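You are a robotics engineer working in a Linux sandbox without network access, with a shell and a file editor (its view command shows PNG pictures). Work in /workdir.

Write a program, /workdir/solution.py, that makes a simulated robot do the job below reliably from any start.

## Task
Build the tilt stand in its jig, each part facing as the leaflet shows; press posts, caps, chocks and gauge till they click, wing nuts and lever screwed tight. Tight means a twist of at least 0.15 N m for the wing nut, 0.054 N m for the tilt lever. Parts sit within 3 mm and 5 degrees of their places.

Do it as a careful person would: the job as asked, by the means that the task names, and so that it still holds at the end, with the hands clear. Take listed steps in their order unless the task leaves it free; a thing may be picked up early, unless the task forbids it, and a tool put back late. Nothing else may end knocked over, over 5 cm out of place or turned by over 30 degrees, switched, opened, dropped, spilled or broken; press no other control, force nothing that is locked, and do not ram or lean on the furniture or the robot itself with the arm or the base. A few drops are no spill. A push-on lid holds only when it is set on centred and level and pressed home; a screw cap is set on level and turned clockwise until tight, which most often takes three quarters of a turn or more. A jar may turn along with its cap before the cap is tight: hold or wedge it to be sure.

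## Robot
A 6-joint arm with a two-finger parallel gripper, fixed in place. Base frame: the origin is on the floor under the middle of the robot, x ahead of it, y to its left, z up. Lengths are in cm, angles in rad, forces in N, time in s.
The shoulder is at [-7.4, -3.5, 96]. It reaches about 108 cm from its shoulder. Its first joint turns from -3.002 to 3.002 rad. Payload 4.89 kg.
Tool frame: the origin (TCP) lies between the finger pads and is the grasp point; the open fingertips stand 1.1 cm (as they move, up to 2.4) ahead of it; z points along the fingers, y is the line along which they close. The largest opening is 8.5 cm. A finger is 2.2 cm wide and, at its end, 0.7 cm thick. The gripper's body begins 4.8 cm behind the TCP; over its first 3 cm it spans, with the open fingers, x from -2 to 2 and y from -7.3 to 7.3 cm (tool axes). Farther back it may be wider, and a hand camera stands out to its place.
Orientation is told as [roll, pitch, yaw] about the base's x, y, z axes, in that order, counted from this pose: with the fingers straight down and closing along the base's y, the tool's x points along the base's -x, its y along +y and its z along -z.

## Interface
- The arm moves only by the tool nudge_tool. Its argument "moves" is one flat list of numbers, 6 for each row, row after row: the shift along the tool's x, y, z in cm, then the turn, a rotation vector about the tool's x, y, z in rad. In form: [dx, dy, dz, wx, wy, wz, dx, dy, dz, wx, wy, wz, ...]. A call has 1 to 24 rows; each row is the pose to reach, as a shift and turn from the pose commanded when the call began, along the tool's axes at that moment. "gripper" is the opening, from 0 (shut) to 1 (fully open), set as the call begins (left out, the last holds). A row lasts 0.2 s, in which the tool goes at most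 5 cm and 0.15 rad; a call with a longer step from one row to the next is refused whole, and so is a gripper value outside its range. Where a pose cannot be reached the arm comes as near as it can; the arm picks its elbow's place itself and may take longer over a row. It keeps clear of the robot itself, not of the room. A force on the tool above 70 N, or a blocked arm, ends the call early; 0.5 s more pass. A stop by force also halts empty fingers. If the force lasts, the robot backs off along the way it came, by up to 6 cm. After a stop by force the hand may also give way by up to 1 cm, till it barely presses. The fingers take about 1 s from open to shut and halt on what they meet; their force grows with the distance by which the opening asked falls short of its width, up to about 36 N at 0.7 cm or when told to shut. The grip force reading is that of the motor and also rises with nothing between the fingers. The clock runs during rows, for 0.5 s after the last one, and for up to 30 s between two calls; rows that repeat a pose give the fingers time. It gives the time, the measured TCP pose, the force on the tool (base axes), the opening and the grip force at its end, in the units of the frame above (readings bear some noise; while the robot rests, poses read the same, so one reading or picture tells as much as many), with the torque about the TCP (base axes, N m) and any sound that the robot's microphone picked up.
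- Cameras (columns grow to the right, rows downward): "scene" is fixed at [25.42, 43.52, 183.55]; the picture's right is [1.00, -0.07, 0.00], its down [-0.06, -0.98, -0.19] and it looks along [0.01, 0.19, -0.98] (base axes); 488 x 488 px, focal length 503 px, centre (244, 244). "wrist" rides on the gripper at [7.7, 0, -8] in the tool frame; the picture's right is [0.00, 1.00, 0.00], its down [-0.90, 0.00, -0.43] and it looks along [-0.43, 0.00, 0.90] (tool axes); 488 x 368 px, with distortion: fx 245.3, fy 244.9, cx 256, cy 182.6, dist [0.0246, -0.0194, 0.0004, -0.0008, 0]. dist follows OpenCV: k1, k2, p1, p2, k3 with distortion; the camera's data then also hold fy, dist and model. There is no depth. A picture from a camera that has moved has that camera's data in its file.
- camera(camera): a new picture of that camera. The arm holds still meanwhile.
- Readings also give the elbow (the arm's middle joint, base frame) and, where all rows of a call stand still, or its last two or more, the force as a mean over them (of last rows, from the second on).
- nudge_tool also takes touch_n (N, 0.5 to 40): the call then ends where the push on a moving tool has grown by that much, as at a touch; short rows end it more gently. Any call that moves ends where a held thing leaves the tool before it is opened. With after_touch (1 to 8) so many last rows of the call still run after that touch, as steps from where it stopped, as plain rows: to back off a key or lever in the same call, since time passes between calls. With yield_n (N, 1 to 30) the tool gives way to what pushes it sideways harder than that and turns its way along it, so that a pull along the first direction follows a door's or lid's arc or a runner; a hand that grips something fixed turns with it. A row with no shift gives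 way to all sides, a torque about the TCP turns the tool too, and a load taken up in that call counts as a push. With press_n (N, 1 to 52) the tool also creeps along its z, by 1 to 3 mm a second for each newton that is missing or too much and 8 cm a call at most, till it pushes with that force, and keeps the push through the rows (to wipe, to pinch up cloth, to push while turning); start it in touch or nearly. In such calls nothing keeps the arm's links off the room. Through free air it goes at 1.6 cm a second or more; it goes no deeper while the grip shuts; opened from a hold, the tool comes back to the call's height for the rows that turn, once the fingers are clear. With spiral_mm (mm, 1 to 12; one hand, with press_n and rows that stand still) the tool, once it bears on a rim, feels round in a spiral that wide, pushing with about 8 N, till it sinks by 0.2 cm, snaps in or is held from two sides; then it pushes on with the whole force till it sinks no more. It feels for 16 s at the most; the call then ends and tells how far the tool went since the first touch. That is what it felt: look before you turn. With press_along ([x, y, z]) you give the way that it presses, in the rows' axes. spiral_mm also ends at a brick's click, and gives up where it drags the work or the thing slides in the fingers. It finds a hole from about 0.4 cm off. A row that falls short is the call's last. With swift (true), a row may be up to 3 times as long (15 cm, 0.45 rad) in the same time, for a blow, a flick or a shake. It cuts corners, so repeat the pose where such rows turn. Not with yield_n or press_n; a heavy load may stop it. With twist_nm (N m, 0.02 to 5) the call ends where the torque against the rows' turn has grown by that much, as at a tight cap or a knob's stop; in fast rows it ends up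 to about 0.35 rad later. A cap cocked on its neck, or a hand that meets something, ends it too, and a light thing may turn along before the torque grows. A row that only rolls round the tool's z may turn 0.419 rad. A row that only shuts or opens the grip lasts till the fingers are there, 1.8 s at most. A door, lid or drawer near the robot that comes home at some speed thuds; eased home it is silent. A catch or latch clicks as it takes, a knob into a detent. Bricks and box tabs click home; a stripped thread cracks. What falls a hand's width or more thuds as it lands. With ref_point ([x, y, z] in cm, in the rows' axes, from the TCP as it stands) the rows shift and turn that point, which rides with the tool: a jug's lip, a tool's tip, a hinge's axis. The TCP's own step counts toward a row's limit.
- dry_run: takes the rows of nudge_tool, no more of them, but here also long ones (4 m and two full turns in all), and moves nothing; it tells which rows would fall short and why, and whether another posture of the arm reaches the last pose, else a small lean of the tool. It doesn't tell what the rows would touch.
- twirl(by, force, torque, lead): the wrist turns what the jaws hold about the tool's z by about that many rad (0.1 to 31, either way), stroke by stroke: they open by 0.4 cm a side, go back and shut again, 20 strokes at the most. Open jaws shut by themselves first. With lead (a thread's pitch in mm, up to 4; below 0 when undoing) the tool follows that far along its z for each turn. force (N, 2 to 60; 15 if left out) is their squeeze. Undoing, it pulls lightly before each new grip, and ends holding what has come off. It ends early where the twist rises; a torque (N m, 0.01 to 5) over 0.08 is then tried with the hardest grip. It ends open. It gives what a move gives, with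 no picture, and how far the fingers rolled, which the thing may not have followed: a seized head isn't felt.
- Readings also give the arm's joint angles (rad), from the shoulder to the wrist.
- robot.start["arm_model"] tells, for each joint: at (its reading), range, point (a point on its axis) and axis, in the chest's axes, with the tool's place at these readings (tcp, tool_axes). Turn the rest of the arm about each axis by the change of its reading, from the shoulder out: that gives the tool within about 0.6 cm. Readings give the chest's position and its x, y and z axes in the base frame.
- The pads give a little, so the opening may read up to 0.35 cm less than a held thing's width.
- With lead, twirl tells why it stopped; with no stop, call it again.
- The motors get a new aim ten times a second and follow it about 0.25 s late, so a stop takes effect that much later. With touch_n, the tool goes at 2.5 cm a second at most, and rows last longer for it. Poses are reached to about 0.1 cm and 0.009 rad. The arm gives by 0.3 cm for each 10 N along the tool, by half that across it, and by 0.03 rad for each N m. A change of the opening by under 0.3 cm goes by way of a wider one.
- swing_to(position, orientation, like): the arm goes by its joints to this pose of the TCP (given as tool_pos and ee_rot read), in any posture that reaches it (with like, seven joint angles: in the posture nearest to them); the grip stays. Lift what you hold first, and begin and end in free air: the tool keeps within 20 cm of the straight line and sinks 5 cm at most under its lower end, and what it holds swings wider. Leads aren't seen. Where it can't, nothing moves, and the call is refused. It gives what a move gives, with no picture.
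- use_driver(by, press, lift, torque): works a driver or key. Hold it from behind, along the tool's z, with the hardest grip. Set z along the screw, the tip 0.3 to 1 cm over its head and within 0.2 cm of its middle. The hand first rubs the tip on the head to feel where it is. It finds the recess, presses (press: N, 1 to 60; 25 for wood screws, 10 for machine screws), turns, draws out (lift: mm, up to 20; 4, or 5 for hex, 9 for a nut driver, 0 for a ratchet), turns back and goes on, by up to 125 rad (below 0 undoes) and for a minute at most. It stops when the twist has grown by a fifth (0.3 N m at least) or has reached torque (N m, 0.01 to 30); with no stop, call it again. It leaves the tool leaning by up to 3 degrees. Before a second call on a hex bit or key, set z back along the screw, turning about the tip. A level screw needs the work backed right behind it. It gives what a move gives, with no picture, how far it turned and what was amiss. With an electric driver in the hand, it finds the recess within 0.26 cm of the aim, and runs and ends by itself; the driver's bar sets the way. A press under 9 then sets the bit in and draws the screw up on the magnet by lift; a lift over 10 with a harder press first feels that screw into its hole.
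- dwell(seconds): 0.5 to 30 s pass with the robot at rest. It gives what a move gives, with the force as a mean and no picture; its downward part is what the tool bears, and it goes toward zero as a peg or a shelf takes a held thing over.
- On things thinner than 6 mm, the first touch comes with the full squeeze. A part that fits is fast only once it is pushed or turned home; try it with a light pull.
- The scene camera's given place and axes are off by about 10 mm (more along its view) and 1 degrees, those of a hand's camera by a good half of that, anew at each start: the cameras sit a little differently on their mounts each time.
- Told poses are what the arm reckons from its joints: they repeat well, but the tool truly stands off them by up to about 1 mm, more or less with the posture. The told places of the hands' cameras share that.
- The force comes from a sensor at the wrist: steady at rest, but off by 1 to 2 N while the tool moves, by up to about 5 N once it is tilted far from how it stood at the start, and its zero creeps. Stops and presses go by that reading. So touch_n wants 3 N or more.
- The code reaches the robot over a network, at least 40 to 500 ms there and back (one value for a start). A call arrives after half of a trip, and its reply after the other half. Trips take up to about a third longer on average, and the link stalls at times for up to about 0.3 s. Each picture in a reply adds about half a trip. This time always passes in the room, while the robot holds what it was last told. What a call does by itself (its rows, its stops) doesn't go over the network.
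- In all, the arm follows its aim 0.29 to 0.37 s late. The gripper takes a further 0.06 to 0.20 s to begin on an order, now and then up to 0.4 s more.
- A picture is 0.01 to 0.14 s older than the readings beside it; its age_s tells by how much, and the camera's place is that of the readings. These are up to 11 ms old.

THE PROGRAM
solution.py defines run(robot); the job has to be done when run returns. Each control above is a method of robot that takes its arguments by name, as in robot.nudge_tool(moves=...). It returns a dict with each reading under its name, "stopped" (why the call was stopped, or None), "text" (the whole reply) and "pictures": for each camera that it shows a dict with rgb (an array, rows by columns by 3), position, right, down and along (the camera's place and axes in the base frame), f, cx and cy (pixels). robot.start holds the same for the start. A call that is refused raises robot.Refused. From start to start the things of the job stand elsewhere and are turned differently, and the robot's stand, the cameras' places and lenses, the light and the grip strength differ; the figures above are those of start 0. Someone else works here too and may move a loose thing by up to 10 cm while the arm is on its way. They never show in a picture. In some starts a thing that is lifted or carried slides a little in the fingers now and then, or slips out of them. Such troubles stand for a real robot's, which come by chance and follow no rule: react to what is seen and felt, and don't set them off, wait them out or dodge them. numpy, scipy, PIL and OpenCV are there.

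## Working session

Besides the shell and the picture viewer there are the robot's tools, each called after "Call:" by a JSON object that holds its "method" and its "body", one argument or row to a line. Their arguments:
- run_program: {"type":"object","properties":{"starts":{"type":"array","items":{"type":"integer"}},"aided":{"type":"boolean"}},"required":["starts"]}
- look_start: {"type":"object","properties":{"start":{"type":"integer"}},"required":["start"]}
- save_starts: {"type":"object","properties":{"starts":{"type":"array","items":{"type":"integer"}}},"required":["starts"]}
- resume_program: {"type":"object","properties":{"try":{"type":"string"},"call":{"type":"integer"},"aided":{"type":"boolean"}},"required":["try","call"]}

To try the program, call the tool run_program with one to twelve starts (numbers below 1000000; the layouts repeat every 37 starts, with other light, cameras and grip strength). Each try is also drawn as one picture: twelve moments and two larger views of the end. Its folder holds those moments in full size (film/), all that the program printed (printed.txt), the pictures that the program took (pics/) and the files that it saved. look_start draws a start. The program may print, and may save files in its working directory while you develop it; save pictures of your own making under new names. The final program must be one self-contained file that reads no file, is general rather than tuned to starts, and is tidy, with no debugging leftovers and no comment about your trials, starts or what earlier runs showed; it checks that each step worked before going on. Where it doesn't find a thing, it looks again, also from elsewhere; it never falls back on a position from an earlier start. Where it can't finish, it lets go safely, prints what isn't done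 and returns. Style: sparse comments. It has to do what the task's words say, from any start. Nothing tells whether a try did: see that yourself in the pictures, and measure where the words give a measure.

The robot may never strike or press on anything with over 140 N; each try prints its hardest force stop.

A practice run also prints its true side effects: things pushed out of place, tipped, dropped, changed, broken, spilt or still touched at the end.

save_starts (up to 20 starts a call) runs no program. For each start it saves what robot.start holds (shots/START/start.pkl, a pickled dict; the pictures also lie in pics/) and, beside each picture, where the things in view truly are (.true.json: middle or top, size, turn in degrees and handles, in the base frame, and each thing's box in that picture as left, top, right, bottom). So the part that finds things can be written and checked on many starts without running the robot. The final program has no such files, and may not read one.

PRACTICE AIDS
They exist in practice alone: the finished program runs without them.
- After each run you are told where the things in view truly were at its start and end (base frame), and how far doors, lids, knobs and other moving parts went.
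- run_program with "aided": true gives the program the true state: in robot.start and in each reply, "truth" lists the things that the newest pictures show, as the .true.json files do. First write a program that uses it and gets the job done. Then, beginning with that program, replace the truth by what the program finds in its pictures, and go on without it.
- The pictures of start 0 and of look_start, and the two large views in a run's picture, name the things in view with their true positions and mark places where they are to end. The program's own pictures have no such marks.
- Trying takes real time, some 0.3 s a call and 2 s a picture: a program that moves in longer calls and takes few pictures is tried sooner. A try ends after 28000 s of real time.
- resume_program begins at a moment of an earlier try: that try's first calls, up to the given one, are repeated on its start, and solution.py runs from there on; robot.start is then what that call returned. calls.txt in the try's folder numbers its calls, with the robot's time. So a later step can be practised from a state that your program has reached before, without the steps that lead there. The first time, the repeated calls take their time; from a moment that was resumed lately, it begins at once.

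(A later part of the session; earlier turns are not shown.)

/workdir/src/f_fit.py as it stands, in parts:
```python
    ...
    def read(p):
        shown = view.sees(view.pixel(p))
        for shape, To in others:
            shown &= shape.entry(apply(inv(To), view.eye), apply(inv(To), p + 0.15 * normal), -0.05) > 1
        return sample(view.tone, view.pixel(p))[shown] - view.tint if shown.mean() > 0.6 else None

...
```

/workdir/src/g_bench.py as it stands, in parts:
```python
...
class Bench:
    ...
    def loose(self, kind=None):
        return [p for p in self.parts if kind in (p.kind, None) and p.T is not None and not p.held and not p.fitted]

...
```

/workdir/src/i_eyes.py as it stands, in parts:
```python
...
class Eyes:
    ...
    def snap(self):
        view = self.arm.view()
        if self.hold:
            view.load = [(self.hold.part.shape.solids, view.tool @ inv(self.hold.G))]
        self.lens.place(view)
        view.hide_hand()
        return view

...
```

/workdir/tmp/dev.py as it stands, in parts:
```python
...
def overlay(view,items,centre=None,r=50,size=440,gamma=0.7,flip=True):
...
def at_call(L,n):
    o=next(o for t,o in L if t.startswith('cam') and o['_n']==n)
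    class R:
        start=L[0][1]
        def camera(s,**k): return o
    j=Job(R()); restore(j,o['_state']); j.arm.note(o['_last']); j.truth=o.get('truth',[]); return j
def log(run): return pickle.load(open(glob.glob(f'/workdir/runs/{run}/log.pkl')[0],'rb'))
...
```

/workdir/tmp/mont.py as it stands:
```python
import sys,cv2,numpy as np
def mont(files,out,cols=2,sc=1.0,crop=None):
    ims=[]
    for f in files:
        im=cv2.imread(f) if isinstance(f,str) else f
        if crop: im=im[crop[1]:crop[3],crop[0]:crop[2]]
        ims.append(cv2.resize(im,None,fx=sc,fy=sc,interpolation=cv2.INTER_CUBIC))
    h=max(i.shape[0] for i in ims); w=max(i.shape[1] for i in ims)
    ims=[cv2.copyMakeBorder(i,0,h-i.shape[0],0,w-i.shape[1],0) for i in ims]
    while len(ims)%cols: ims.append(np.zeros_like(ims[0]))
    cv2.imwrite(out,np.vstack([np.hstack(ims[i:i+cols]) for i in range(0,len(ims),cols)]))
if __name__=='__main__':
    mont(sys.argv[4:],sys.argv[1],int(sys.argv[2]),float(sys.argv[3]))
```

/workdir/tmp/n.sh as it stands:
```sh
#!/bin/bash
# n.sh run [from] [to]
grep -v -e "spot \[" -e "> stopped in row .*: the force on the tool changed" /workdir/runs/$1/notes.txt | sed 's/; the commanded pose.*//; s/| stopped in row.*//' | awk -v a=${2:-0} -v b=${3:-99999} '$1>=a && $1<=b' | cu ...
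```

Call:
{"method": "run_program", "body": {
  "starts": [0,14,8,15,10,16,26,29,32,20,34,31],
  "aided": true
}}

```text
start 0: the program ran to its end; ended at 510 s after 315 calls; force stops 0; side effects: none; picture: runs/015_start0/film.png
truly, at the start (base frame, cm): bearing upright middle [9.0, 56.0, 77.1], turned 94.0 degrees; thick washer middle [3.2, 61.5, 76.8], turned 0.0 degrees; bearing upright middle [-9.0, 75.6, 78.0], turned -127.0 degrees; thick washer middle [3.2, 67.7, 76.8], turned 0.0 degrees; tilt platform middle [50.3, 80.4, 78.0], turned 0.0 degrees; wing nut middle [16.6, 84.6, 76.7], turned -55.0 degrees; rest post middle [45.0, 62.5, 78.5], turned 0.0 degrees; wing nut middle [16.5, 56.1, 74.6], turned 4.0 degrees; rest post middle [50.0, 62.5, 78.5], turned 0.0 degrees; bearing cap middle [8.6, 72.4, 76.5], turned -124.0 degrees; wheel chock middle [-9.8, 81.1, 74.8], turned 106.0 degrees; bearing cap middle [-9.8, 67.3, 74.7], turned -165.0 degrees; wheel chock middle [5.3, 80.8, 76.6], turned -10.0 degrees; angle gauge middle [24.3, 56.5, 75.5], turned 172.0 degrees; tilt lever middle [66.4, 70.1, 74.9], turned 118.0 degrees
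truly, at the end (base frame, cm): bearing upright middle [20.2, 73.2, 79.8], turned 0.0 degrees; thick washer middle [37.8, 76.7, 77.6], turned -7.0 degrees; bearing upright middle [37.9, 73.1, 79.8], turned 0.0 degrees; thick washer middle [20.2, 76.7, 77.6], turned 24.0 degrees; tilt platform middle [50.3, 80.4, 78.0], turned 0.0 degrees; wing nut middle [20.2, 76.7, 78.7], turned -167.0 degrees; rest post middle [45.0, 62.5, 78.5], turned 0.0 degrees; wing nut middle [16.9, 56.4, 74.7], turned 13.0 degrees; rest post middle [50.0, 62.5, 78.5], turned 0.0 degrees; wheel chock middle [-9.8, 81.1, 74.8], turned 106.0 degrees; bearing cap middle [-9.8, 67.3, 74.7], turned -165.0 degrees; wheel chock middle [5.3, 80.8, 76.6], turned -10.0 degrees; angle gauge middle [24.3, 56.5, 75.5], turned 172.0 degrees; tilt lever middle [66.4, 70.1, 74.9], turned 118.0 degrees; stand base middle [29.0, 71.5, 77.3], turned 0.0 degrees; blue project board middle [29.0, 74.0, 75.8], turned 0.0 degrees
241 t411 LOST nut 0 [-12.552 -15.589 1.864]
254 t428 NO PLAN nut [-12.079 -15.086 -1.163]
260 t435 NO PLAN nut [-12.09 -15.084 -1.17]
266 t443 NO PLAN nut [-12.086 -15.069 -1.168]
272 t451 NO PLAN nut [-12.074 -15.08 -1.153]
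278 t459 NO PLAN nut [-12.083 -15.077 -1.195]
284 t467 NO PLAN nut [-12.088 -15.07 -1.183]
290 t475 NO PLAN nut [-12.081 -15.083 -1.179]
296 t483 NO PLAN nut [-12.093 -15.072 -1.18]
302 t491 NO PLAN nut [-12.092 -15.073 -1.144]
308 t500 NO PLAN nut [-12.076 -15.08 -1.166]
314 t507 NO PLAN nut [-12.075 -15.077 -1.155]
Stopped: no hold on a nut. Not done: right wing nut, left post, right post, platform, left cap, right cap, left chock, right chock, gauge, lever
cpu 52 real 814

start 14: the program ran to its end; ended at 1000 s after 568 calls; force stops 0; side effects: none; picture: runs/015_start14/film.png
truly, at the start (base frame, cm): bearing upright middle [14.1, 88.1, 78.9], turned 6.0 degrees; thick washer middle [13.2, 61.5, 76.8], turned 0.0 degrees; bearing upright middle [6.2, 75.1, 78.9], turned 77.0 degrees; thick washer middle [13.2, 67.7, 76.8], turned 0.0 degrees; tilt platform middle [60.3, 80.4, 78.0], turned 0.0 degrees; wing nut middle [2.5, 81.1, 74.9], turned 26.0 degrees; rest post middle [55.0, 62.5, 78.5], turned 0.0 degrees; wing nut middle [30.4, 56.4, 74.9], turned -10.0 degrees; rest post middle [60.0, 62.5, 78.5], turned 0.0 degrees; bearing cap middle [26.5, 56.7, 75.7], turned -177.0 degrees; wheel chock middle [24.6, 78.2, 76.6], turned 106.0 degrees; bearing cap middle [15.8, 80.6, 76.5], turned -112.0 degrees; wheel chock middle [30.6, 84.5, 76.6], turned 20.0 degrees; angle gauge middle [0.5, 60.6, 75.5], turned 64.0 degrees; tilt lever middle [45.4, 86.2, 79.2], turned -88.0 degrees
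truly, at the end (base frame, cm): bearing upright middle [30.2, 73.0, 79.8], turned 0.0 degrees; thick washer middle [47.9, 76.6, 77.6], turned -130.0 degrees; bearing upright middle [47.8, 73.0, 79.8], turned 0.0 degrees; thick washer middle [30.2, 76.6, 77.6], turned -8.0 degrees; tilt platform middle [39.8, 69.8, 82.5], turned 0.0 degrees; wing nut middle [47.8, 76.6, 78.7], turned 1.0 degrees; wing nut middle [30.2, 76.7, 78.7], turned -175.0 degrees; bearing cap middle [47.8, 71.4, 83.0], turned 180.0 degrees; wheel chock middle [33.7, 69.5, 83.5], turned 180.0 degrees; bearing cap middle [30.2, 71.4, 83.0], turned 179.0 degrees; wheel chock middle [44.3, 69.4, 83.5], turned 0.0 degrees; angle gauge middle [39.0, 64.2, 84.1], turned 0.0 degrees; tilt lever middle [49.7, 71.4, 85.8], turned 36.0 degrees; stand base middle [39.0, 71.5, 77.3], turned 0.0 degrees; blue project board middle [39.0, 74.0, 75.8], turned 0.0 degrees; tilt stand leaflet middle [40.5, 104.9, 87.3], turned 7.0 degrees
The tilt stand is built.
cpu 71 real 1480

start 8: the program ran to its end; ended at 578 s after 273 calls; force stops 0; side effects: none; picture: runs/015_start8/film.png
truly, at the start (base frame, cm): bearing upright middle [36.5, 43.6, 77.1], turned 82.0 degrees; thick washer middle [45.8, 34.2, 76.8], turned -45.0 degrees; bearing upright middle [57.5, 43.9, 78.9], turned -34.0 degrees; thick washer middle [50.1, 38.5, 76.8], turned -45.0 degrees; tilt platform middle [92.4, 14.2, 78.0], turned -45.0 degrees; wing nut middle [51.5, 46.7, 76.7], turned 160.0 degrees; rest post middle [76.0, 5.3, 78.5], turned -45.0 degrees; wing nut middle [49.7, 51.1, 74.9], turned -117.0 degrees; rest post middle [79.5, 1.8, 78.5], turned -45.0 degrees; bearing cap middle [65.8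, 54.1, 76.5], turned -56.0 degrees; wheel chock middle [45.7, 25.6, 74.8], turned -133.0 degrees; bearing cap middle [61.7, 16.5, 76.5], turned 27.0 degrees; wheel chock middle [58.9, 54.4, 76.6], turned 179.0 degrees; angle gauge middle [77.2, 39.9, 77.3], turned 156.0 degrees; tilt lever middle [93.3, -4.2, 77.4], turned 59.0 degrees; stand base middle [71.1, 23.0, 77.3], turned -45.0 degrees
truly, at the end (base frame, cm): bearing upright middle [78.4, 17.8, 79.8], turned -45.0 degrees; thick washer middle [81.0, 20.4, 77.6], turned 5.0 degrees; bearing upright middle [66.0, 30.3, 79.8], turned -45.0 degrees; tilt platform middle [92.4, 14.2, 78.0], turned -45.0 degrees; wing nut middle [68.5, 32.9, 78.7], turned 143.0 degrees; rest post middle [76.0, 5.3, 78.5], turned -45.0 degrees; wing nut middle [49.7, 51.1, 74.9], turned -117.0 degrees; rest post middle [79.5, 1.8, 78.5], turned -45.0 degrees; bearing cap middle [65.8, 54.1, 76.5], turned -56.0 degrees; wheel chock middle [45.7, 25.6, 74.8], turned -133.0 degrees; bearing cap middle [61.7, 16.5, 76.5], turned 27.0 degrees; wheel chock middle [58.9, 54.4, 76.6], turned 179.0 degrees; angle gauge middle [77.2, 39.9, 77.3], turned 156.0 degrees; tilt lever middle [93.3, -4.2, 77.4], turned 59.0 degrees; stand base middle [71.0, 23.0, 77.3], turned -45.0 degrees
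206 t436 NO PLAN nut [-34.963 4.842 -0.941]
212 t448 NO PLAN nut [-34.98 4.855 -0.852]
218 t460 NO PLAN nut [-34.991 4.841 -0.923]
224 t472 NO PLAN nut [-34.965 4.858 -0.852]
230 t484 NO PLAN nut [-34.982 4.845 -0.852]
236 t498 NO PLAN nut [-34.969 4.844 -0.853]
242 t510 NO PLAN nut [-34.964 4.844 -0.853]
248 t522 NO PLAN nut [-34.973 4.848 -0.852]
254 t535 NO PLAN nut [-34.964 4.833 -0.852]
260 t548 NO PLAN nut [-34.975 4.855 -0.852]
266 t560 NO PLAN nut [-34.976 4.861 -0.853]
272 t572 NO PLAN nut [-34.962 4.851 -0.853]
Stopped: no hold on a nut. Not done: right wing nut, left post, right post, platform, left cap, right cap, left chock, right chock, gauge, lever
cpu 79 real 900

start 15: the program ran to its end; ended at 605 s after 357 calls; force stops 0; side effects: none; picture: runs/015_start15/film.png
truly, at the start (base frame, cm): bearing upright middle [44.7, 60.1, 74.8], turned 127.0 degrees; thick washer middle [49.3, 44.8, 76.8], turned -45.0 degrees; bearing upright middle [60.2, 32.6, 78.9], turned 46.0 degrees; thick washer middle [53.7, 49.1, 76.8], turned -45.0 degrees; tilt platform middle [96.0, 24.8, 78.0], turned -45.0 degrees; wing nut middle [40.0, 51.1, 74.7], turned -134.0 degrees; rest post middle [79.5, 15.9, 78.5], turned -45.0 degrees; wing nut middle [64.8, 65.7, 76.7], turned 84.0 degrees; rest post middle [83.1, 12.4, 78.5], turned -45.0 degrees; bearing cap middle [62.0, 59.9, 76.5], turned 82.0 degrees; wheel chock middle [91.0, 39.7, 76.6], turned -131.0 degrees; bearing cap middle [72.8, 66.9, 74.7], turned -17.0 degrees; wheel chock middle [67.1, 49.6, 76.6], turned 161.0 degrees; angle gauge middle [81.9, 46.1, 77.3], turned 86.0 degrees; tilt lever middle [93.3, 7.8, 79.2], turned 141.0 degrees
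truly, at the end (base frame, cm): bearing upright middle [82.0, 28.4, 79.8], turned -45.0 degrees; bearing upright middle [69.5, 40.9, 79.8], turned -45.0 degrees; thick washer middle [84.5, 31.0, 77.6], turned -112.0 degrees; tilt platform middle [96.0, 24.8, 78.0], turned -45.0 degrees; wing nut middle [40.0, 51.1, 74.7], turned -134.0 degrees; rest post middle [79.5, 15.9, 78.5], turned -45.0 degrees; wing nut middle [72.1, 43.5, 78.7], turned -31.0 degrees; rest post middle [83.1, 12.4, 78.5], turned -45.0 degrees; bearing cap middle [62.0, 59.9, 76.5], turned 82.0 degrees; wheel chock middle [91.0, 39.7, 76.6], turned -131.0 degrees; bearing cap middle [72.8, 66.9, 74.7], turned -17.0 degrees; wheel chock middle [67.1, 49.6, 76.6], turned 161.0 degrees; angle gauge middle [81.9, 46.1, 77.3], turned 86.0 degrees; tilt lever middle [93.3, 7.8, 79.2], turned 141.0 degrees
76 t130 LOST upright 0 [-41.772 -3.638 3.693]
158 t264 no room 0.009
158 t264 PUT BACK left washer
290 t514 NO PLAN nut [-36.831 -12.144 -1.158]
296 t522 NO PLAN nut [-36.847 -12.133 -1.18]
302 t530 NO PLAN nut [-36.837 -12.125 -1.173]
308 t538 NO PLAN nut [-36.827 -12.133 -1.154]
314 t546 NO PLAN nut [-36.84 -12.137 -1.176]
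320 t554 NO PLAN nut [-36.837 -12.133 -1.176]
326 t562 NO PLAN nut [-36.846 -12.117 -1.168]
332 t570 NO PLAN nut [-36.843 -12.136 -1.148]
338 t578 NO PLAN nut [-36.841 -12.141 -1.147]
344 t586 NO PLAN nut [-36.836 -12.136 -1.151]
350 t594 NO PLAN nut [-36.845 -12.127 -1.142]
356 t602 NO PLAN nut [-36.83 -12.138 -1.141]
Stopped: no hold on a nut. Not done: right wing nut, left post, right post, platform, left cap, right cap, left chock, right chock, gauge, lever
cpu 52 real 930

start 10: the program ran to its end; ended at 1280 s after 772 calls; force stops 0; side effects: none; picture: runs/015_start10/film.png
truly, at the start (base frame, cm): bearing upright middle [47.5, 42.4, 78.9], turned 17.0 degrees; thick washer middle [42.2, 51.8, 76.8], turned -45.0 degrees; bearing upright middle [52.1, 52.8, 78.9], turned 138.0 degrees; thick washer middle [46.6, 56.2, 76.8], turned -45.0 degrees; tilt platform middle [91.2, 26.9, 77.8], turned -126.0 degrees; wing nut middle [35.4, 52.7, 74.9], turned -37.0 degrees; rest post middle [72.5, 23.0, 78.5], turned -45.0 degrees; wing nut middle [61.6, 60.6, 76.7], turned -131.0 degrees; rest post middle [76.0, 19.4, 78.5], turned -45.0 degrees; bearing cap middle [55.4, 68.7, 76.5], turned 15.0 degrees; wheel chock middle [54.3, 75.0, 76.6], turned 103.0 degrees; bearing cap middle [77.7, 49.1, 76.5], turned -126.0 degrees; wheel chock middle [35.1, 62.0, 74.8], turned -111.0 degrees; angle gauge middle [57.5, 34.3, 77.3], turned 59.0 degrees; tilt lever middle [77.4, 10.5, 77.4], turned -87.0 degrees
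truly, at the end (base frame, cm): bearing upright middle [74.9, 35.5, 79.8], turned -45.0 degrees; thick washer middle [65.0, 50.6, 77.6], turned 8.0 degrees; bearing upright middle [62.4, 48.0, 79.8], turned -45.0 degrees; tilt platform middle [66.9, 39.0, 82.5], turned -45.0 degrees; wing nut middle [77.4, 38.1, 78.7], turned -39.0 degrees; rest post middle [60.7, 40.1, 79.4], turned -128.0 degrees; wing nut middle [65.0, 50.5, 78.7], turned 156.0 degrees; bearing cap middle [73.7, 34.4, 83.0], turned -45.0 degrees; wheel chock middle [62.3, 43.0, 83.5], turned -45.0 degrees; bearing cap middle [61.3, 46.9, 83.0], turned -44.0 degrees; wheel chock middle [47.6, 63.2, 76.6], turned -46.0 degrees; angle gauge middle [57.5, 34.3, 77.3], turned 59.0 degrees; tilt lever middle [77.4, 10.5, 77.4], turned -87.0 degrees; stand base middle [67.5, 40.6, 77.3], turned -45.0 degrees; blue project board middle [69.3, 42.4, 75.8], turned -45.0 degrees
112 t195 no room 0.012
112 t195 PUT BACK left washer
Stopped: no hold on a chock. Not done: right chock, gauge, lever
cpu 68 real 1698

start 16: the program ran to its end; ended at 1030 s after 622 calls; force stops 0; side effects: none; picture: runs/015_start16/film.png
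truly, at the start (base frame, cm): bearing upright middle [36.4, 43.2, 78.0], turned 38.0 degrees; thick washer middle [45.7, 34.2, 76.8], turned -45.0 degrees; bearing upright middle [53.3, 45.5, 78.9], turned -139.0 degrees; thick washer middle [50.1, 38.5, 76.8], turned -45.0 degrees; tilt platform middle [92.5, 7.7, 77.8], turned 141.0 degrees; wing nut middle [74.0, 35.6, 76.7], turned 126.0 degrees; rest post middle [76.0, 5.3, 78.5], turned -45.0 degrees; wing nut middle [54.4, 57.1, 74.9], turned 86.0 degrees; rest post middle [79.5, 1.8, 78.5], turned -45.0 degrees; bearing cap middle [77.4, 38.4, 76.5], turned 72.0 degrees; wheel chock middle [62.9, 12.6, 76.6], turned -50.0 degrees; bearing cap middle [60.0, 39.2, 76.5], turned -121.0 degrees; wheel chock middle [58.8, 51.0, 76.6], turned -147.0 degrees; angle gauge middle [50.9, 24.7, 77.3], turned 177.0 degrees; tilt lever middle [85.1, 25.6, 79.2], turned -10.0 degrees; stand base middle [71.1, 23.0, 77.3], turned -45.0 degrees
truly, at the end (base frame, cm): bearing upright middle [78.4, 17.9, 79.8], turned -45.0 degrees; thick washer middle [81.0, 20.4, 77.6], turned -96.0 degrees; bearing upright middle [66.0, 30.4, 79.8], turned -45.0 degrees; thick washer middle [68.5, 32.9, 77.6], turned -81.0 degrees; tilt platform middle [70.5, 21.3, 82.5], turned -45.0 degrees; wing nut middle [80.9, 20.4, 78.7], turned 134.0 degrees; wing nut middle [68.5, 32.9, 78.7], turned -34.0 degrees; bearing cap middle [64.9, 29.3, 83.0], turned 135.0 degrees; wheel chock middle [66.0, 25.3, 83.5], turned -46.0 degrees; bearing cap middle [77.3, 16.7, 83.0], turned -45.0 degrees; wheel chock middle [73.4, 17.8, 83.5], turned -45.0 degrees; angle gauge middle [66.0, 17.9, 84.1], turned -45.0 degrees; tilt lever middle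 [78.6, 15.3, 85.8], turned 0.0 degrees; stand base middle [71.0, 23.0, 77.3], turned -45.0 degrees; blue project board middle [72.8, 24.7, 75.8], turned -45.0 degrees; tilt stand leaflet middle [89.0, 50.1, 87.3], turned -42.0 degrees
137 t223 no room 0.015
137 t223 PUT BACK right washer
201 t313 pick failed [-0.03 -0.006 0.003 0.004 0 -0.003] [-0.028 -0.255 0]
393 t679 LOST platform 0 [27.018 -2.024 14.144]
The tilt stand is built.
cpu 66 real 1545

start 26: the program ran to its end; ended at 1053 s after 639 calls; force stops 0; side effects: none; picture: runs/015_start26/film.png
truly, at the start (base frame, cm): bearing upright middle [0.1, 57.1, 78.0], turned 109.0 degrees; thick washer middle [13.2, 56.5, 76.8], turned 0.0 degrees; bearing upright middle [8.8, 79.7, 78.9], turned 164.0 degrees; thick washer middle [13.2, 62.7, 76.8], turned 0.0 degrees; tilt platform middle [60.3, 75.4, 78.0], turned 0.0 degrees; wing nut middle [28.0, 54.1, 76.7], turned -24.0 degrees; rest post middle [55.0, 57.5, 78.5], turned 0.0 degrees; wing nut middle [1.4, 69.3, 74.9], turned 145.0 degrees; rest post middle [60.0, 57.5, 78.5], turned 0.0 degrees; bearing cap middle [28.2, 77.3, 76.5], turned 41.0 degrees; wheel chock middle [46.8, 77.9, 76.6], turned -158.0 degrees; bearing cap middle [1.0, 75.7, 74.7], turned 160.0 degrees; wheel chock middle [35.1, 80.5, 76.6], turned 176.0 degrees; angle gauge middle [19.1, 79.1, 77.3], turned 61.0 degrees; tilt lever middle [51.3, 51.1, 77.4], turned -144.0 degrees; stand base middle [39.0, 66.5, 77.3], turned 0.0 degrees
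truly, at the end (base frame, cm): bearing upright middle [47.8, 68.1, 79.8], turned 0.0 degrees; bearing upright middle [30.2, 68.1, 79.8], turned 0.0 degrees; thick washer middle [30.2, 71.7, 77.6], turned -83.0 degrees; tilt platform middle [39.7, 64.9, 82.5], turned 0.0 degrees; wing nut middle [30.2, 71.7, 78.7], turned -170.0 degrees; rest post middle [34.5, 61.3, 79.4], turned 135.0 degrees; wing nut middle [47.8, 71.6, 78.7], turned 178.0 degrees; bearing cap middle [30.2, 66.5, 83.0], turned -180.0 degrees; wheel chock middle [46.8, 77.9, 76.6], turned -158.0 degrees; bearing cap middle [9.0, 76.5, 76.5], turned -17.0 degrees; wheel chock middle [35.1, 80.5, 76.6], turned 176.0 degrees; angle gauge middle [19.1, 79.1, 77.3], turned 61.0 degrees; tilt lever middle [51.3, 51.1, 77.4], turned -144.0 degrees; tilt stand leaflet middle [38.1, 96.8, 87.3], turned -1.0 degrees; stand base middle [39.0, 66.5, 77.3], turned 0.0 degrees; blue project board middle [39.0, 69.0, 75.8], turned 0.0 degrees
Stopped: no hold on a cap. Not done: right cap, left chock, right chock, gauge, lever
cpu 70 real 1514

start 29: the program ran to its end; ended at 1077 s after 568 calls; force stops 0; side effects: none; picture: runs/015_start29/film.png
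truly, at the start (base frame, cm): bearing upright middle [28.1, 57.2, 77.1], turned 77.0 degrees; thick washer middle [38.7, 48.3, 76.8], turned -45.0 degrees; bearing upright middle [43.9, 72.3, 74.8], turned -39.0 degrees; thick washer middle [43.1, 52.7, 76.8], turned -45.0 degrees; tilt platform middle [86.4, 25.5, 78.0], turned -35.0 degrees; wing nut middle [48.4, 35.1, 76.7], turned -30.0 degrees; rest post middle [68.9, 19.4, 78.5], turned -45.0 degrees; wing nut middle [48.3, 54.9, 76.7], turned 137.0 degrees; rest post middle [72.5, 15.9, 78.5], turned -45.0 degrees; bearing cap middle [59.8, 56.2, 76.5], turned -165.0 degrees; wheel chock middle [75.8, 48.1, 76.6], turned -32.0 degrees; bearing cap middle [78.4, 40.9, 76.5], turned 148.0 degrees; wheel chock middle [37.8, 64.6, 74.8], turned -38.0 degrees; angle gauge middle [55.0, 69.7, 77.3], turned -148.0 degrees; tilt lever middle [76.9, 2.1, 77.4], turned 35.0 degrees; stand base middle [64.0, 37.1, 77.3], turned -45.0 degrees
truly, at the end (base frame, cm): bearing upright middle [58.9, 44.5, 79.8], turned -45.0 degrees; thick washer middle [73.9, 34.6, 77.6], turned 177.0 degrees; bearing upright middle [71.3, 32.0, 79.8], turned -45.0 degrees; thick washer middle [61.4, 47.0, 77.6], turned 77.0 degrees; tilt platform middle [63.4, 35.4, 82.5], turned -45.0 degrees; wing nut middle [73.9, 34.5, 78.7], turned -38.0 degrees; wing nut middle [61.5, 47.0, 78.7], turned 159.0 degrees; bearing cap middle [57.7, 43.3, 83.0], turned 135.0 degrees; wheel chock middle [66.3, 32.0, 83.5], turned 135.0 degrees; bearing cap middle [70.2, 30.9, 83.0], turned 135.0 degrees; wheel chock middle [58.8, 39.5, 83.5], turned -45.0 degrees; angle gauge middle [58.8, 32.1, 84.1], turned -45.0 degrees; tilt lever middle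 [71.5, 29.5, 85.8], turned -84.0 degrees; stand base middle [64.0, 37.1, 77.3], turned -45.0 degrees; blue project board middle [65.8, 38.9, 75.8], turned -45.0 degrees; tilt stand leaflet middle [90.6, 54.2, 87.3], turned -41.0 degrees
425 t810 pick failed [0.041 0.012 -0.019 -0.009 -0.005 0.003] [0.87 -0.092 -1.08]
The tilt stand is built.
cpu 65 real 1524

start 32: the program ran to its end; ended at 1066 s after 579 calls; force stops 0; side effects: none; picture: runs/015_start32/film.png
truly, at the start (base frame, cm): bearing upright middle [11.7, 87.0, 78.9], turned -171.0 degrees; thick washer middle [13.2, 61.5, 76.8], turned 0.0 degrees; bearing upright middle [18.5, 66.6, 78.9], turned 0.0 degrees; thick washer middle [13.2, 67.7, 76.8], turned 0.0 degrees; tilt platform middle [60.3, 80.4, 78.0], turned 0.0 degrees; wing nut middle [30.8, 56.7, 75.2], turned 125.0 degrees; rest post middle [55.0, 62.5, 78.5], turned 0.0 degrees; wing nut middle [9.1, 72.7, 76.7], turned -177.0 degrees; rest post middle [60.0, 62.5, 78.5], turned 0.0 degrees; bearing cap middle [4.9, 55.5, 74.7], turned 118.0 degrees; wheel chock middle [38.0, 58.9, 76.6], turned 92.0 degrees; bearing cap middle [34.2, 84.0, 76.5], turned 179.0 degrees; wheel chock middle [18.4, 74.9, 76.6], turned -135.0 degrees; angle gauge middle [2.6, 70.4, 75.5], turned -24.0 degrees; tilt lever middle [70.5, 58.2, 79.2], turned -65.0 degrees
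truly, at the end (base frame, cm): bearing upright middle [47.8, 73.1, 79.8], turned 0.0 degrees; thick washer middle [30.2, 76.7, 77.6], turned -33.0 degrees; bearing upright middle [30.2, 73.1, 79.8], turned 0.0 degrees; thick washer middle [47.8, 76.7, 77.6], turned 86.0 degrees; tilt platform middle [39.7, 69.9, 82.5], turned 0.0 degrees; wing nut middle [47.8, 76.7, 78.7], turned -2.0 degrees; wing nut middle [30.2, 76.7, 78.7], turned -169.0 degrees; bearing cap middle [47.8, 71.5, 83.0], turned 179.0 degrees; wheel chock middle [33.6, 69.5, 83.5], turned 180.0 degrees; bearing cap middle [30.2, 71.5, 83.0], turned 0.0 degrees; wheel chock middle [44.2, 69.5, 83.5], turned 180.0 degrees; angle gauge middle [38.9, 64.3, 84.1], turned -1.0 degrees; tilt lever middle [49.6, 71.4, 85.8], turned -42.0 degrees; stand base middle [39.0, 71.5, 77.3], turned 0.0 degrees; blue project board middle [39.0, 74.0, 75.8], turned 0.0 degrees; tilt stand leaflet middle [41.2, 105.3, 87.3], turned -5.0 degrees
111 t199 no room 0.041
111 t199 PUT BACK left washer
The tilt stand is built.
cpu 64 real 1568

start 20: the program ran to its end; ended at 1153 s after 602 calls; force stops 0; side effects: none; picture: runs/015_start20/film.png
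truly, at the start (base frame, cm): bearing upright middle [63.7, 37.5, 78.9], turned -45.0 degrees; thick washer middle [52.8, 41.2, 76.8], turned -45.0 degrees; bearing upright middle [65.8, 48.5, 78.9], turned -76.0 degrees; thick washer middle [57.2, 45.6, 76.8], turned -45.0 degrees; tilt platform middle [99.5, 21.3, 78.0], turned -45.0 degrees; wing nut middle [65.9, 63.5, 76.7], turned 119.0 degrees; rest post middle [83.1, 12.4, 78.5], turned -45.0 degrees; wing nut middle [56.9, 62.4, 74.9], turned 120.0 degrees; rest post middle [86.6, 8.8, 78.5], turned -45.0 degrees; bearing cap middle [44.8, 52.0, 74.7], turned -95.0 degrees; wheel chock middle [71.8, 53.0, 76.6], turned -102.0 degrees; bearing cap middle [72.7, 63.4, 75.7], turned -74.0 degrees; wheel chock middle [71.0, 44.0, 76.6], turned -128.0 degrees; angle gauge middle [58.5, 52.9, 77.3], turned -99.0 degrees; tilt lever middle [101.3, 2.9, 77.4], turned 90.0 degrees; stand base middle [78.1, 30.1, 77.3], turned -45.0 degrees
truly, at the end (base frame, cm): bearing upright middle [73.1, 37.4, 79.8], turned -45.0 degrees; thick washer middle [88.2, 27.5, 77.6], turned 143.0 degrees; bearing upright middle [85.6, 25.0, 79.8], turned -45.0 degrees; thick washer middle [75.6, 40.0, 77.6], turned 55.0 degrees; tilt platform middle [77.7, 28.3, 82.5], turned -45.0 degrees; wing nut middle [75.7, 39.9, 78.7], turned 148.0 degrees; wing nut middle [88.1, 27.5, 78.7], turned 134.0 degrees; bearing cap middle [72.0, 36.3, 83.0], turned -45.0 degrees; wheel chock middle [73.1, 32.4, 83.5], turned -45.0 degrees; bearing cap middle [84.4, 23.9, 83.0], turned 135.0 degrees; wheel chock middle [80.6, 24.9, 83.5], turned 134.0 degrees; angle gauge middle [73.1, 24.9, 84.1], turned -45.0 degrees; tilt lever middle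 [85.8, 22.5, 85.8], turned 117.0 degrees; stand base middle [78.2, 30.0, 77.3], turned -45.0 degrees; blue project board middle [79.9, 31.8, 75.8], turned -45.0 degrees; tilt stand leaflet middle [103.3, 50.8, 87.3], turned -46.0 degrees
437 t838 LOST chock 0 [-13.254 0.193 12.183]
The tilt stand is built.
cpu 73 real 1640

start 34: the program ran to its end; ended at 1154 s after 669 calls; force stops 0; side effects: none; picture: runs/015_start34/film.png
truly, at the start (base frame, cm): bearing upright middle [69.2, 39.2, 78.9], turned -153.0 degrees; thick washer middle [35.1, 37.7, 76.8], turned -45.0 degrees; bearing upright middle [46.4, 61.5, 78.9], turned 30.0 degrees; thick washer middle [39.5, 42.1, 76.8], turned -45.0 degrees; tilt platform middle [81.8, 17.7, 78.0], turned -45.0 degrees; wing nut middle [54.1, 18.2, 76.7], turned 123.0 degrees; rest post middle [65.4, 8.8, 78.5], turned -45.0 degrees; wing nut middle [39.5, 26.5, 75.1], turned -166.0 degrees; rest post middle [68.9, 5.3, 78.5], turned -45.0 degrees; bearing cap middle [24.9, 40.9, 74.7], turned 21.0 degrees; wheel chock middle [52.0, 45.3, 76.6], turned 56.0 degrees; bearing cap middle [33.1, 49.5, 74.7], turned 142.0 degrees; wheel chock middle [29.7, 38.3, 76.6], turned 90.0 degrees; angle gauge middle [38.0, 57.3, 75.5], turned 134.0 degrees; tilt lever middle [79.6, -5.5, 77.4], turned -67.0 degrees
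truly, at the end (base frame, cm): bearing upright middle [55.4, 33.8, 79.8], turned -45.0 degrees; thick washer middle [70.4, 24.0, 77.6], turned 143.0 degrees; bearing upright middle [67.9, 21.4, 79.8], turned -45.0 degrees; thick washer middle [58.0, 36.5, 77.6], turned 142.0 degrees; tilt platform middle [59.9, 24.8, 82.5], turned -45.0 degrees; wing nut middle [58.0, 36.4, 78.7], turned 148.0 degrees; wing nut middle [70.4, 24.0, 78.7], turned -43.0 degrees; bearing cap middle [54.3, 32.7, 83.0], turned 135.0 degrees; wheel chock middle [55.3, 28.9, 83.5], turned 136.0 degrees; bearing cap middle [66.7, 20.3, 83.0], turned 135.0 degrees; wheel chock middle [62.8, 21.3, 83.5], turned 135.0 degrees; angle gauge middle [55.4, 21.4, 84.1], turned -45.0 degrees; tilt lever middle [68.1, 18.9, 85.8], turned 165.0 degrees; stand base middle [60.5, 26.5, 77.3], turned -45.0 degrees; blue project board middle [62.2, 28.3, 75.8], turned -45.0 degrees; tilt stand leaflet middle [74.0, 58.0, 87.3], turned -42.0 degrees
390 t695 PUT BACK platform
The tilt stand is built.
cpu 70 real 1614

start 31: the program ran to its end; ended at 712 s after 342 calls; force stops 0; side effects: none; picture: runs/015_start31/film.png
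truly, at the start (base frame, cm): bearing upright middle [25.8, 65.7, 78.9], turned 2.0 degrees; thick washer middle [13.2, 56.5, 76.8], turned 0.0 degrees; bearing upright middle [13.7, 71.7, 78.9], turned 6.0 degrees; thick washer middle [13.2, 62.7, 76.8], turned 0.0 degrees; tilt platform middle [60.3, 75.4, 78.0], turned 0.0 degrees; rest post middle [55.0, 57.5, 78.5], turned 0.0 degrees; wing nut middle [38.6, 51.8, 75.4], turned -94.0 degrees; rest post middle [60.0, 57.5, 78.5], turned 0.0 degrees; bearing cap middle [44.2, 77.7, 76.5], turned 21.0 degrees; bearing cap middle [9.3, 55.2, 76.5], turned -45.0 degrees; wheel chock middle [10.9, 81.4, 76.6], turned -85.0 degrees; angle gauge middle [12.2, 87.1, 75.5], turned -13.0 degrees; tilt lever middle [71.1, 55.4, 79.2], turned -47.0 degrees; stand base middle [39.0, 66.5, 77.3], turned 0.0 degrees; blue project board middle [39.0, 69.0, 75.8], turned 0.0 degrees
truly, at the end (base frame, cm): bearing upright middle [30.2, 68.1, 79.8], turned 0.0 degrees; thick washer middle [47.9, 71.7, 77.6], turned 117.0 degrees; bearing upright middle [47.8, 68.1, 79.8], turned 0.0 degrees; thick washer middle [30.2, 71.8, 77.6], turned -39.0 degrees; tilt platform middle [60.3, 75.4, 78.0], turned 0.0 degrees; wing nut middle [30.2, 71.7, 78.7], turned 6.0 degrees; rest post middle [55.0, 57.5, 78.5], turned 0.0 degrees; wing nut middle [40.5, 51.5, 74.7], turned -148.0 degrees; rest post middle [60.0, 57.5, 78.5], turned 0.0 degrees; bearing cap middle [44.2, 77.7, 76.5], turned 21.0 degrees; wheel chock middle [1.1, 63.5, 74.8], turned -140.0 degrees; bearing cap middle [9.3, 55.2, 76.5], turned -45.0 degrees; wheel chock middle [10.9, 81.4, 76.6], turned -85.0 degrees; angle gauge middle [12.2, 87.1, 75.5], turned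 -13.0 degrees; tilt lever middle [71.1, 55.4, 79.2], turned -47.0 degrees; stand base middle [39.0, 66.5, 77.3], turned 0.0 degrees
102 t220 no room 0.006
102 t220 PUT BACK left washer
130 t275 no room 0.005
130 t275 PUT BACK left washer
281 t603 NO PLAN nut [1.457 -15.022 -1.092]
287 t613 NO PLAN nut [1.45 -15 -1.117]
293 t624 NO PLAN nut [1.468 -15.01 -1.134]
299 t634 NO PLAN nut [1.461 -15.009 -1.122]
305 t645 NO PLAN nut [1.472 -15.017 -1.105]
311 t655 NO PLAN nut [1.448 -15.019 -1.112]
317 t666 NO PLAN nut [1.459 -15.002 -1.127]
323 t676 NO PLAN nut [1.456 -15.007 -1.127]
329 t687 NO PLAN nut [1.464 -15.03 -1.12]
335 t698 NO PLAN nut [1.452 -15.022 -1.124]
341 t708 NO PLAN nut [1.467 -15.019 -1.098]
Stopped: no hold on a nut. Not done: right wing nut, left post, right post, platform, left cap, right cap, left chock, right chock, gauge, lever
cpu 70 real 1105
```

```bash
cd /workdir && W=165 tmp/n.sh 015_start10 505 680 | grep -v -e "last look" -e "inspect.*XX"; echo; W=165 tmp/n.sh 015_start26 400 520 | grep -v "last look"
```

```text
505 t886 grip chock 1.6 1.6 0.085 -0.084 [-0.417 -0.318 0.27]
508 t891 feel 62 0.83 [-0.001 -0.016 -0.009 -0.004 0 -0.002]
510 t896 set down -0.111 [-0.495 -0.495 0.9]
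518 t907 inspect chock 172 0.89 inf [-30.008 1.98 0.792] 3.134
518 t907 plan False 1.6 2.8 2.8 value -3.59 slant 0.008 0.008 G [0 0 -1.185] to [-29.994 2.003 1.761] 3.134
531 t926 grip chock 1.6 1.6 0.086 -0.007 [0.106 -0.191 0.18]
534 t929 feel 57 0.79 [0.014 0.034 0.008 -0.009 -0.001 -0]
539 t936 set down -0.058 [-0.142 -0.849 1.3]
547 t948 inspect chock 171 0.89 inf [-30.017 1.957 0.792] 3.134
547 t948 plan False 1.6 2.8 2.8 value -3.59 slant 0.007 0.007 G [0 0 -1.185] to [-29.994 2.003 1.761] 3.134
557 t964 grip chock 1.6 1.6 0.029 -0.052 [-0 -0.382 0.36]
560 t966 feel 57 0.79 [0.024 0.018 0.016 -0.007 -0.001 0.001]
562 t971 set down -0.102 [-0.354 -0.353 1.1]
570 t983 inspect chock 174 0.9 inf [-29.994 1.974 0.782] 3.139
570 t983 plan False 1.6 2.8 2.8 value -3.59 slant 0.003 0.003 G [0 0 -1.185] to [-29.998 2.001 1.754] 3.139
579 t996 grip chock 1.6 1.6 0.041 0 [-0.212 -0.622 0.52]
582 t999 feel 58 0.79 [0.014 -0.003 0.01 -0.014 -0.002 -0.001]
584 t1003 set down -0.095 [-0.212 -0.636 0.6]
592 t1016 inspect chock 175 0.89 inf [-30.023 1.959 0.804] 3.133
592 t1016 plan False 1.6 2.8 2.8 value -3.59 slant 0.008 0.008 G [0 0 -1.185] to [-29.993 2 1.758] 3.133
604 t1033 grip chock 1.6 1.6 -0.026 0.052 [-0.41 -0.693 0.24]
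607 t1036 feel 64 0.85 [0.001 -0.001 0.02 0.004 -0.002 -0.003]
609 t1040 set down -0.037 [-0.354 0.071 1.1]
617 t1052 inspect chock 170 0.89 inf [-29.994 1.979 0.804] 3.132
617 t1052 plan False 1.6 2.8 2.8 value -3.59 slant 0.01 0.01 G [0 0 -1.185] to [-29.991 2.002 1.761] 3.132
630 t1070 grip chock 1.6 1.6 -0.002 -0.053 [-0.283 -0.24 0.14]
633 t1073 feel 58 0.8 [0.018 -0.033 0.015 -0.011 -0.003 -0.001]
637 t1080 set down -0.079 [-0.071 -0.354 1]
645 t1091 inspect chock 171 0.85 inf [-29.984 2.058 0.869] 3.141
645 t1091 plan False 1.6 2.8 2.8 value -3.59 slant 0 0 G [0 0 -1.185] to [-30 2 1.75] 3.141
652 t1103 grip chock 1.6 1.6 -0.003 0.014 [-0.297 -0.707 0.86]
655 t1106 feel 62 0.83 [0.023 0.027 0.026 -0.009 -0.002 0]
657 t1110 set down -0.033 [-0.283 -0.283 1]
665 t1122 inspect chock 171 0.9 inf [-29.994 1.971 0.776] 3.134
665 t1122 plan False 1.6 2.8 2.8 value -3.59 slant 0.007 0.007 G [0 0 -1.185] to [-29.994 2 1.757] 3.134
678 t1140 grip chock 1.6 1.6 0.005 0.018 [-0.106 -0.163 0.09]

402 t724 grip cap 1.38 1.39 0.079 0.016 [0.34 0.2 -0.32]
405 t727 feel 33 0.72 [0.032 0.031 0.023 -0.004 -0.002 0.002]
408 t732 set down -0.009 [-0.1 0.2 0.2]
416 t743 inspect cap 115 0.91 13.6 [-30.042 9.961 0.679] 3.141
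416 t743 plan False 1.38 2.58 2.58 value -3.653 slant 0 0 G [0 0 -1.448] to [-30 10 1.356] 3.141
422 t752 grip cap 1.38 1.39 0.015 -0.022 [0.32 0.52 -0.12]
425 t755 feel 34 0.74 [0.037 0.021 0.028 -0.013 -0.001 -0.001]
427 t759 set down -0.021 [0.2 0.8 0.5]
435 t770 inspect cap 113 0.91 13.609 [-30.078 9.983 0.679] 3.141
435 t770 plan False 1.38 2.58 2.58 value -3.653 slant 0 0 G [0 0 -1.448] to [-30 10 1.356] 3.141
445 t784 grip cap 1.38 1.39 0.048 0.041 [0.35 0.13 -0.2]
448 t787 feel 36 0.77 [0.064 0.044 0.024 -0.007 -0.001 -0.001]
450 t791 set down -0.054 [0.3 0.3 0.3]
458 t801 inspect cap 110 0.89 13.756 [-29.995 9.951 0.68] 3.141
458 t801 plan False 1.38 2.58 2.58 value -3.653 slant 0 0 G [0 0 -1.448] to [-30 10 1.356] 3.141
465 t813 grip cap 1.38 1.39 -0.012 -0.021 [0.06 0.27 -0.87]
468 t816 feel 38 0.79 [0.032 0.045 0.063 -0.015 0 -0.001]
470 t820 set down -0.015 [0.4 0.8 -0]
478 t830 inspect cap 111 0.9 13.725 [-30.084 10.002 0.68] 3.142
478 t830 plan False 1.38 2.58 2.58 value -3.653 slant 0 0 G [0 0 -1.448] to [-30 10 1.356] 3.142
488 t845 grip cap 1.38 1.39 0.003 -0.003 [-0.06 0.37 -0.46]
491 t848 feel 27 0.65 [0.055 0.027 0.042 -0.018 -0.001 -0.002]
493 t852 set down 0.003 [0 0.6 -0]
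501 t862 inspect cap 112 0.9 13.6 [-29.977 10.005 0.68] 3.141
501 t862 plan False 1.38 2.58 2.58 value -3.653 slant 0 0 G [0 0 -1.448] to [-30 10 1.356] 3.141
512 t877 grip cap 1.38 1.39 0.033 -0.029 [-0.07 0.68 -1.12]
515 t880 feel 36 0.77 [0.017 0.045 -0.006 -0.016 0 -0.003]
517 t884 set down 0.005 [0.1 0.6 -0.1]
```

```bash
cd /workdir && W=165 tmp/n.sh 015_start0 225 262; echo; W=165 tmp/n.sh 015_start31 245 290; cat > tmp/t.py <<'E'
exec(open('/workdir/tmp/dev.py').read())
ims=[]
for run,n in (('015_start0',233),('015_start0',260),('015_start8',212),('015_start15',296),('015_start31',287)):
    L=log(run); cams=[o['_n'] for t,o in L if t.startswith('cam') and o['_n']<=n][-3:]
    j=at_call(L,[o['_n'] for t,o in L if t.startswith('cam') and o['_n']>n][0]); p=j.bench.loose('nut')[0]
    print(run,p.centre,p.T[:3,:3].round(2).T.tolist())
    for k in cams:
        v=at_call(L,k).snap(); ims.append(overlay(v,[(p.shape,p.T)],p.centre,45,260))
mont(ims,'tmp/a.png',6)
E
python3 tmp/t.py
```

```text
229 t394 inspect nut 79 0.67 inf [-12.507 -15.412 -1.226] 2.064
229 t394 plan False 3.2 4.4 4.4 value -4.366 slant 0.035 0.035 G [0 -1.986 0.188] to [-18.259 -10.796 1.098] 2.064
231 t398 last look [0.021 -0.006 -0.004 -0.001 0.003 0] 59 83
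239 t408 grip nut 3.2 3.15 0.072 0.025 [0.08 -0.5 1.36]
240 t409    > stopped in row 4: the held thing left the tool
241 t411 LOST nut 0 [-12.552 -15.589 1.864]
254 t428 inspect nut 100 0.75 inf [-12.079 -15.086 -1.163] 1.546
254 t428 NO PLAN nut [-12.079 -15.086 -1.163]
260 t435 inspect nut 88 0.69 inf [-12.09 -15.084 -1.17] 1.563
260 t435 NO PLAN nut [-12.09 -15.084 -1.17]

246 t517 stroke 1 False 2.945 0.18 0.4 [-1.1 1.7 -0.1] [-0.28 -0.12 0.02]
249 t529 stroke 2 False 2.948 0.13 0.4 [-0.6 1.7 0.2] [-0.25 -0.04 0.02]
252 t542 stroke 3 False 2.947 0.03 0.4 [-1.7 1.4 0.3] [-0.14 -0.2 0.03]
255 t554 stroke 4 False 2.95 -0.04 0.4 [-1.5 1.6 0.6] [-0.22 -0.2 0.05]
258 t563    > stopped in row 3: the torque grew by the amount asked
258 t563 stroke 5 True -2.721 -0.08 0.4 [-0.9 0.7 0.1] [-0.16 -0.12 -0.13]
265 t576 tight [0.125 0.145 0.205 0.245 0.315 0.365 0.425] [0.03 0.01 0.02 -0 0.02 0.01]
268 t579 SITS left wing nut [0.025 0.047 0.031 0.001 0.001 -0.002] 55 79
275 t591 inspect nut 23 0.4 0
281 t603 inspect nut 74 0.62 inf [1.457 -15.022 -1.092] 1.557
281 t603 NO PLAN nut [1.457 -15.022 -1.092]
287 t613 inspect nut 73 0.63 inf [1.45 -15 -1.117] 1.552
287 t613 NO PLAN nut [1.45 -15 -1.117]Traceback (most recent call last):
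  File "/workdir/tmp/t.py", line 5, in <module>
    j=at_call(L,[o['_n'] for t,o in L if t.startswith('cam') and o['_n']>n][0]); p=j.bench.loose('nut')[0]
                                                                                   ~~~~~~~~~~~~~~~~~~~~^^^
IndexError: list index out of range
```

View /workdir/tmp/a.png

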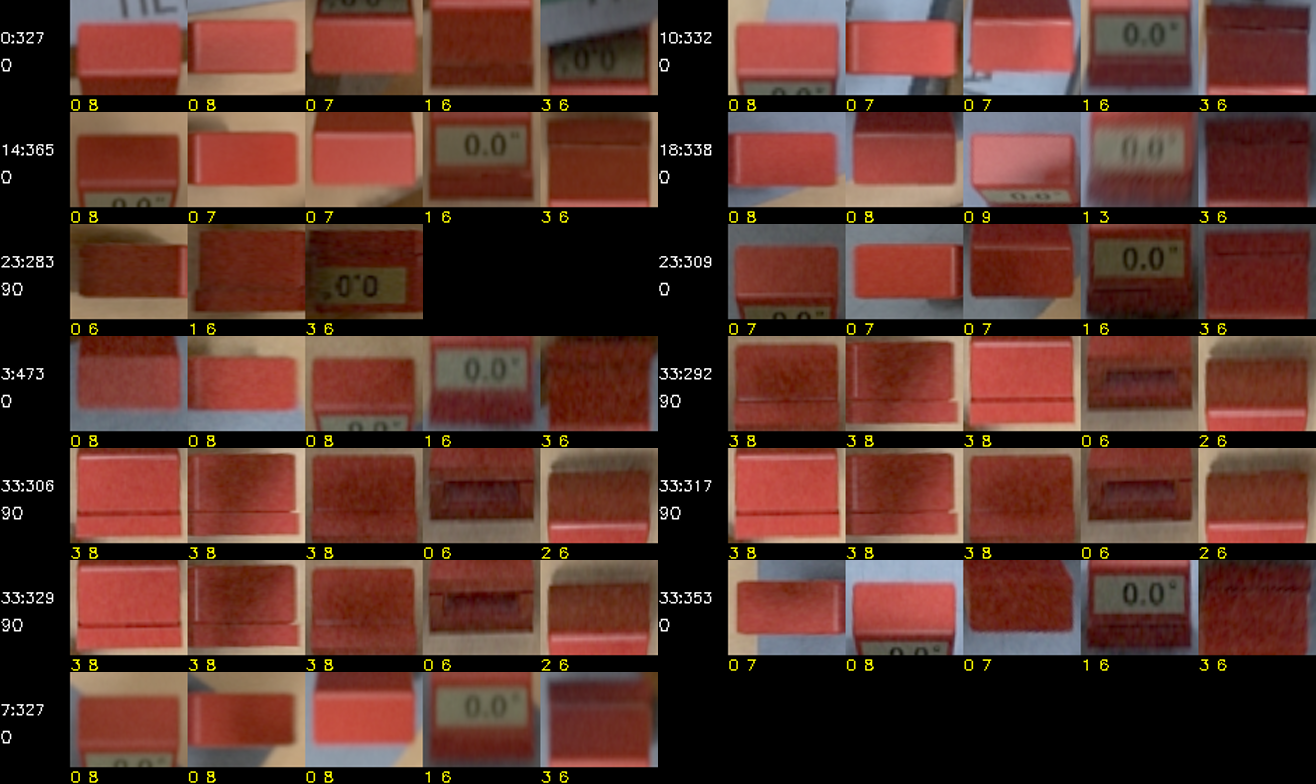

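```bash
cd /workdir && cat > tmp/t.py <<'E'
exec(open('/workdir/tmp/dev.py').read())
ims=[]
for run,n in (('015_start0',229),('015_start0',260),('015_start8',212),('015_start15',296),('015_start31',287)):
    L=log(run); cams=[o['_n'] for t,o in L if t.startswith('cam') and o['_n']<=n][-3:]
    j=at_call(L,[o['_n'] for t,o in L if t.startswith('cam') and o['_n']>n][0]); p=j.bench.loose('nut')[0]
    print(run,p.centre,p.T[:3,:3].round(2).T.tolist(),[(t['tilt'],t['foot_top_z']) for t in j.truth if t['name']=='wing nut'])
    for k in cams:
        v=at_call(L,k).snap(); ims.append(overlay(v,[(p.shape,p.T)],p.centre,40,260))
mont(ims,'tmp/a.png',6)
E
python3 tmp/t.py
```

```text
015_start0 [-12.507 -15.412  -1.226] [[-1.0, -0.07, -0.02], [-0.02, 0.47, -0.88], [0.07, -0.88, -0.47]] [(0, [77.8, 79.7]), (119, [73.6, 75.7])]
015_start0 [-12.09  -15.084  -1.17 ] [[0.93, 0.22, -0.29], [0.28, 0.07, 0.96], [0.23, -0.97, 0.01]] [(0, [77.8, 79.7]), (90, [73.5, 75.8])]
015_start8 [-34.98    4.855  -0.852] [[-0.32, 0.95, -0.0], [-0.95, -0.32, -0.0], [-0.0, 0.0, 1.0]] [(0, [77.8, 79.7]), (0, [74.0, 75.9])]
015_start15 [-36.847 -12.133  -1.18 ] [[-0.01, 0.95, -0.3], [0.01, -0.3, -0.95], [-1.0, -0.01, -0.01]] [(90, [73.5, 75.8]), (0, [77.8, 79.7])]
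015_start31 [  1.45  -15.     -1.117] [[0.8, 0.51, -0.31], [0.25, 0.18, 0.95], [0.54, -0.84, 0.02]] [(90, [73.5, 75.8])]
```

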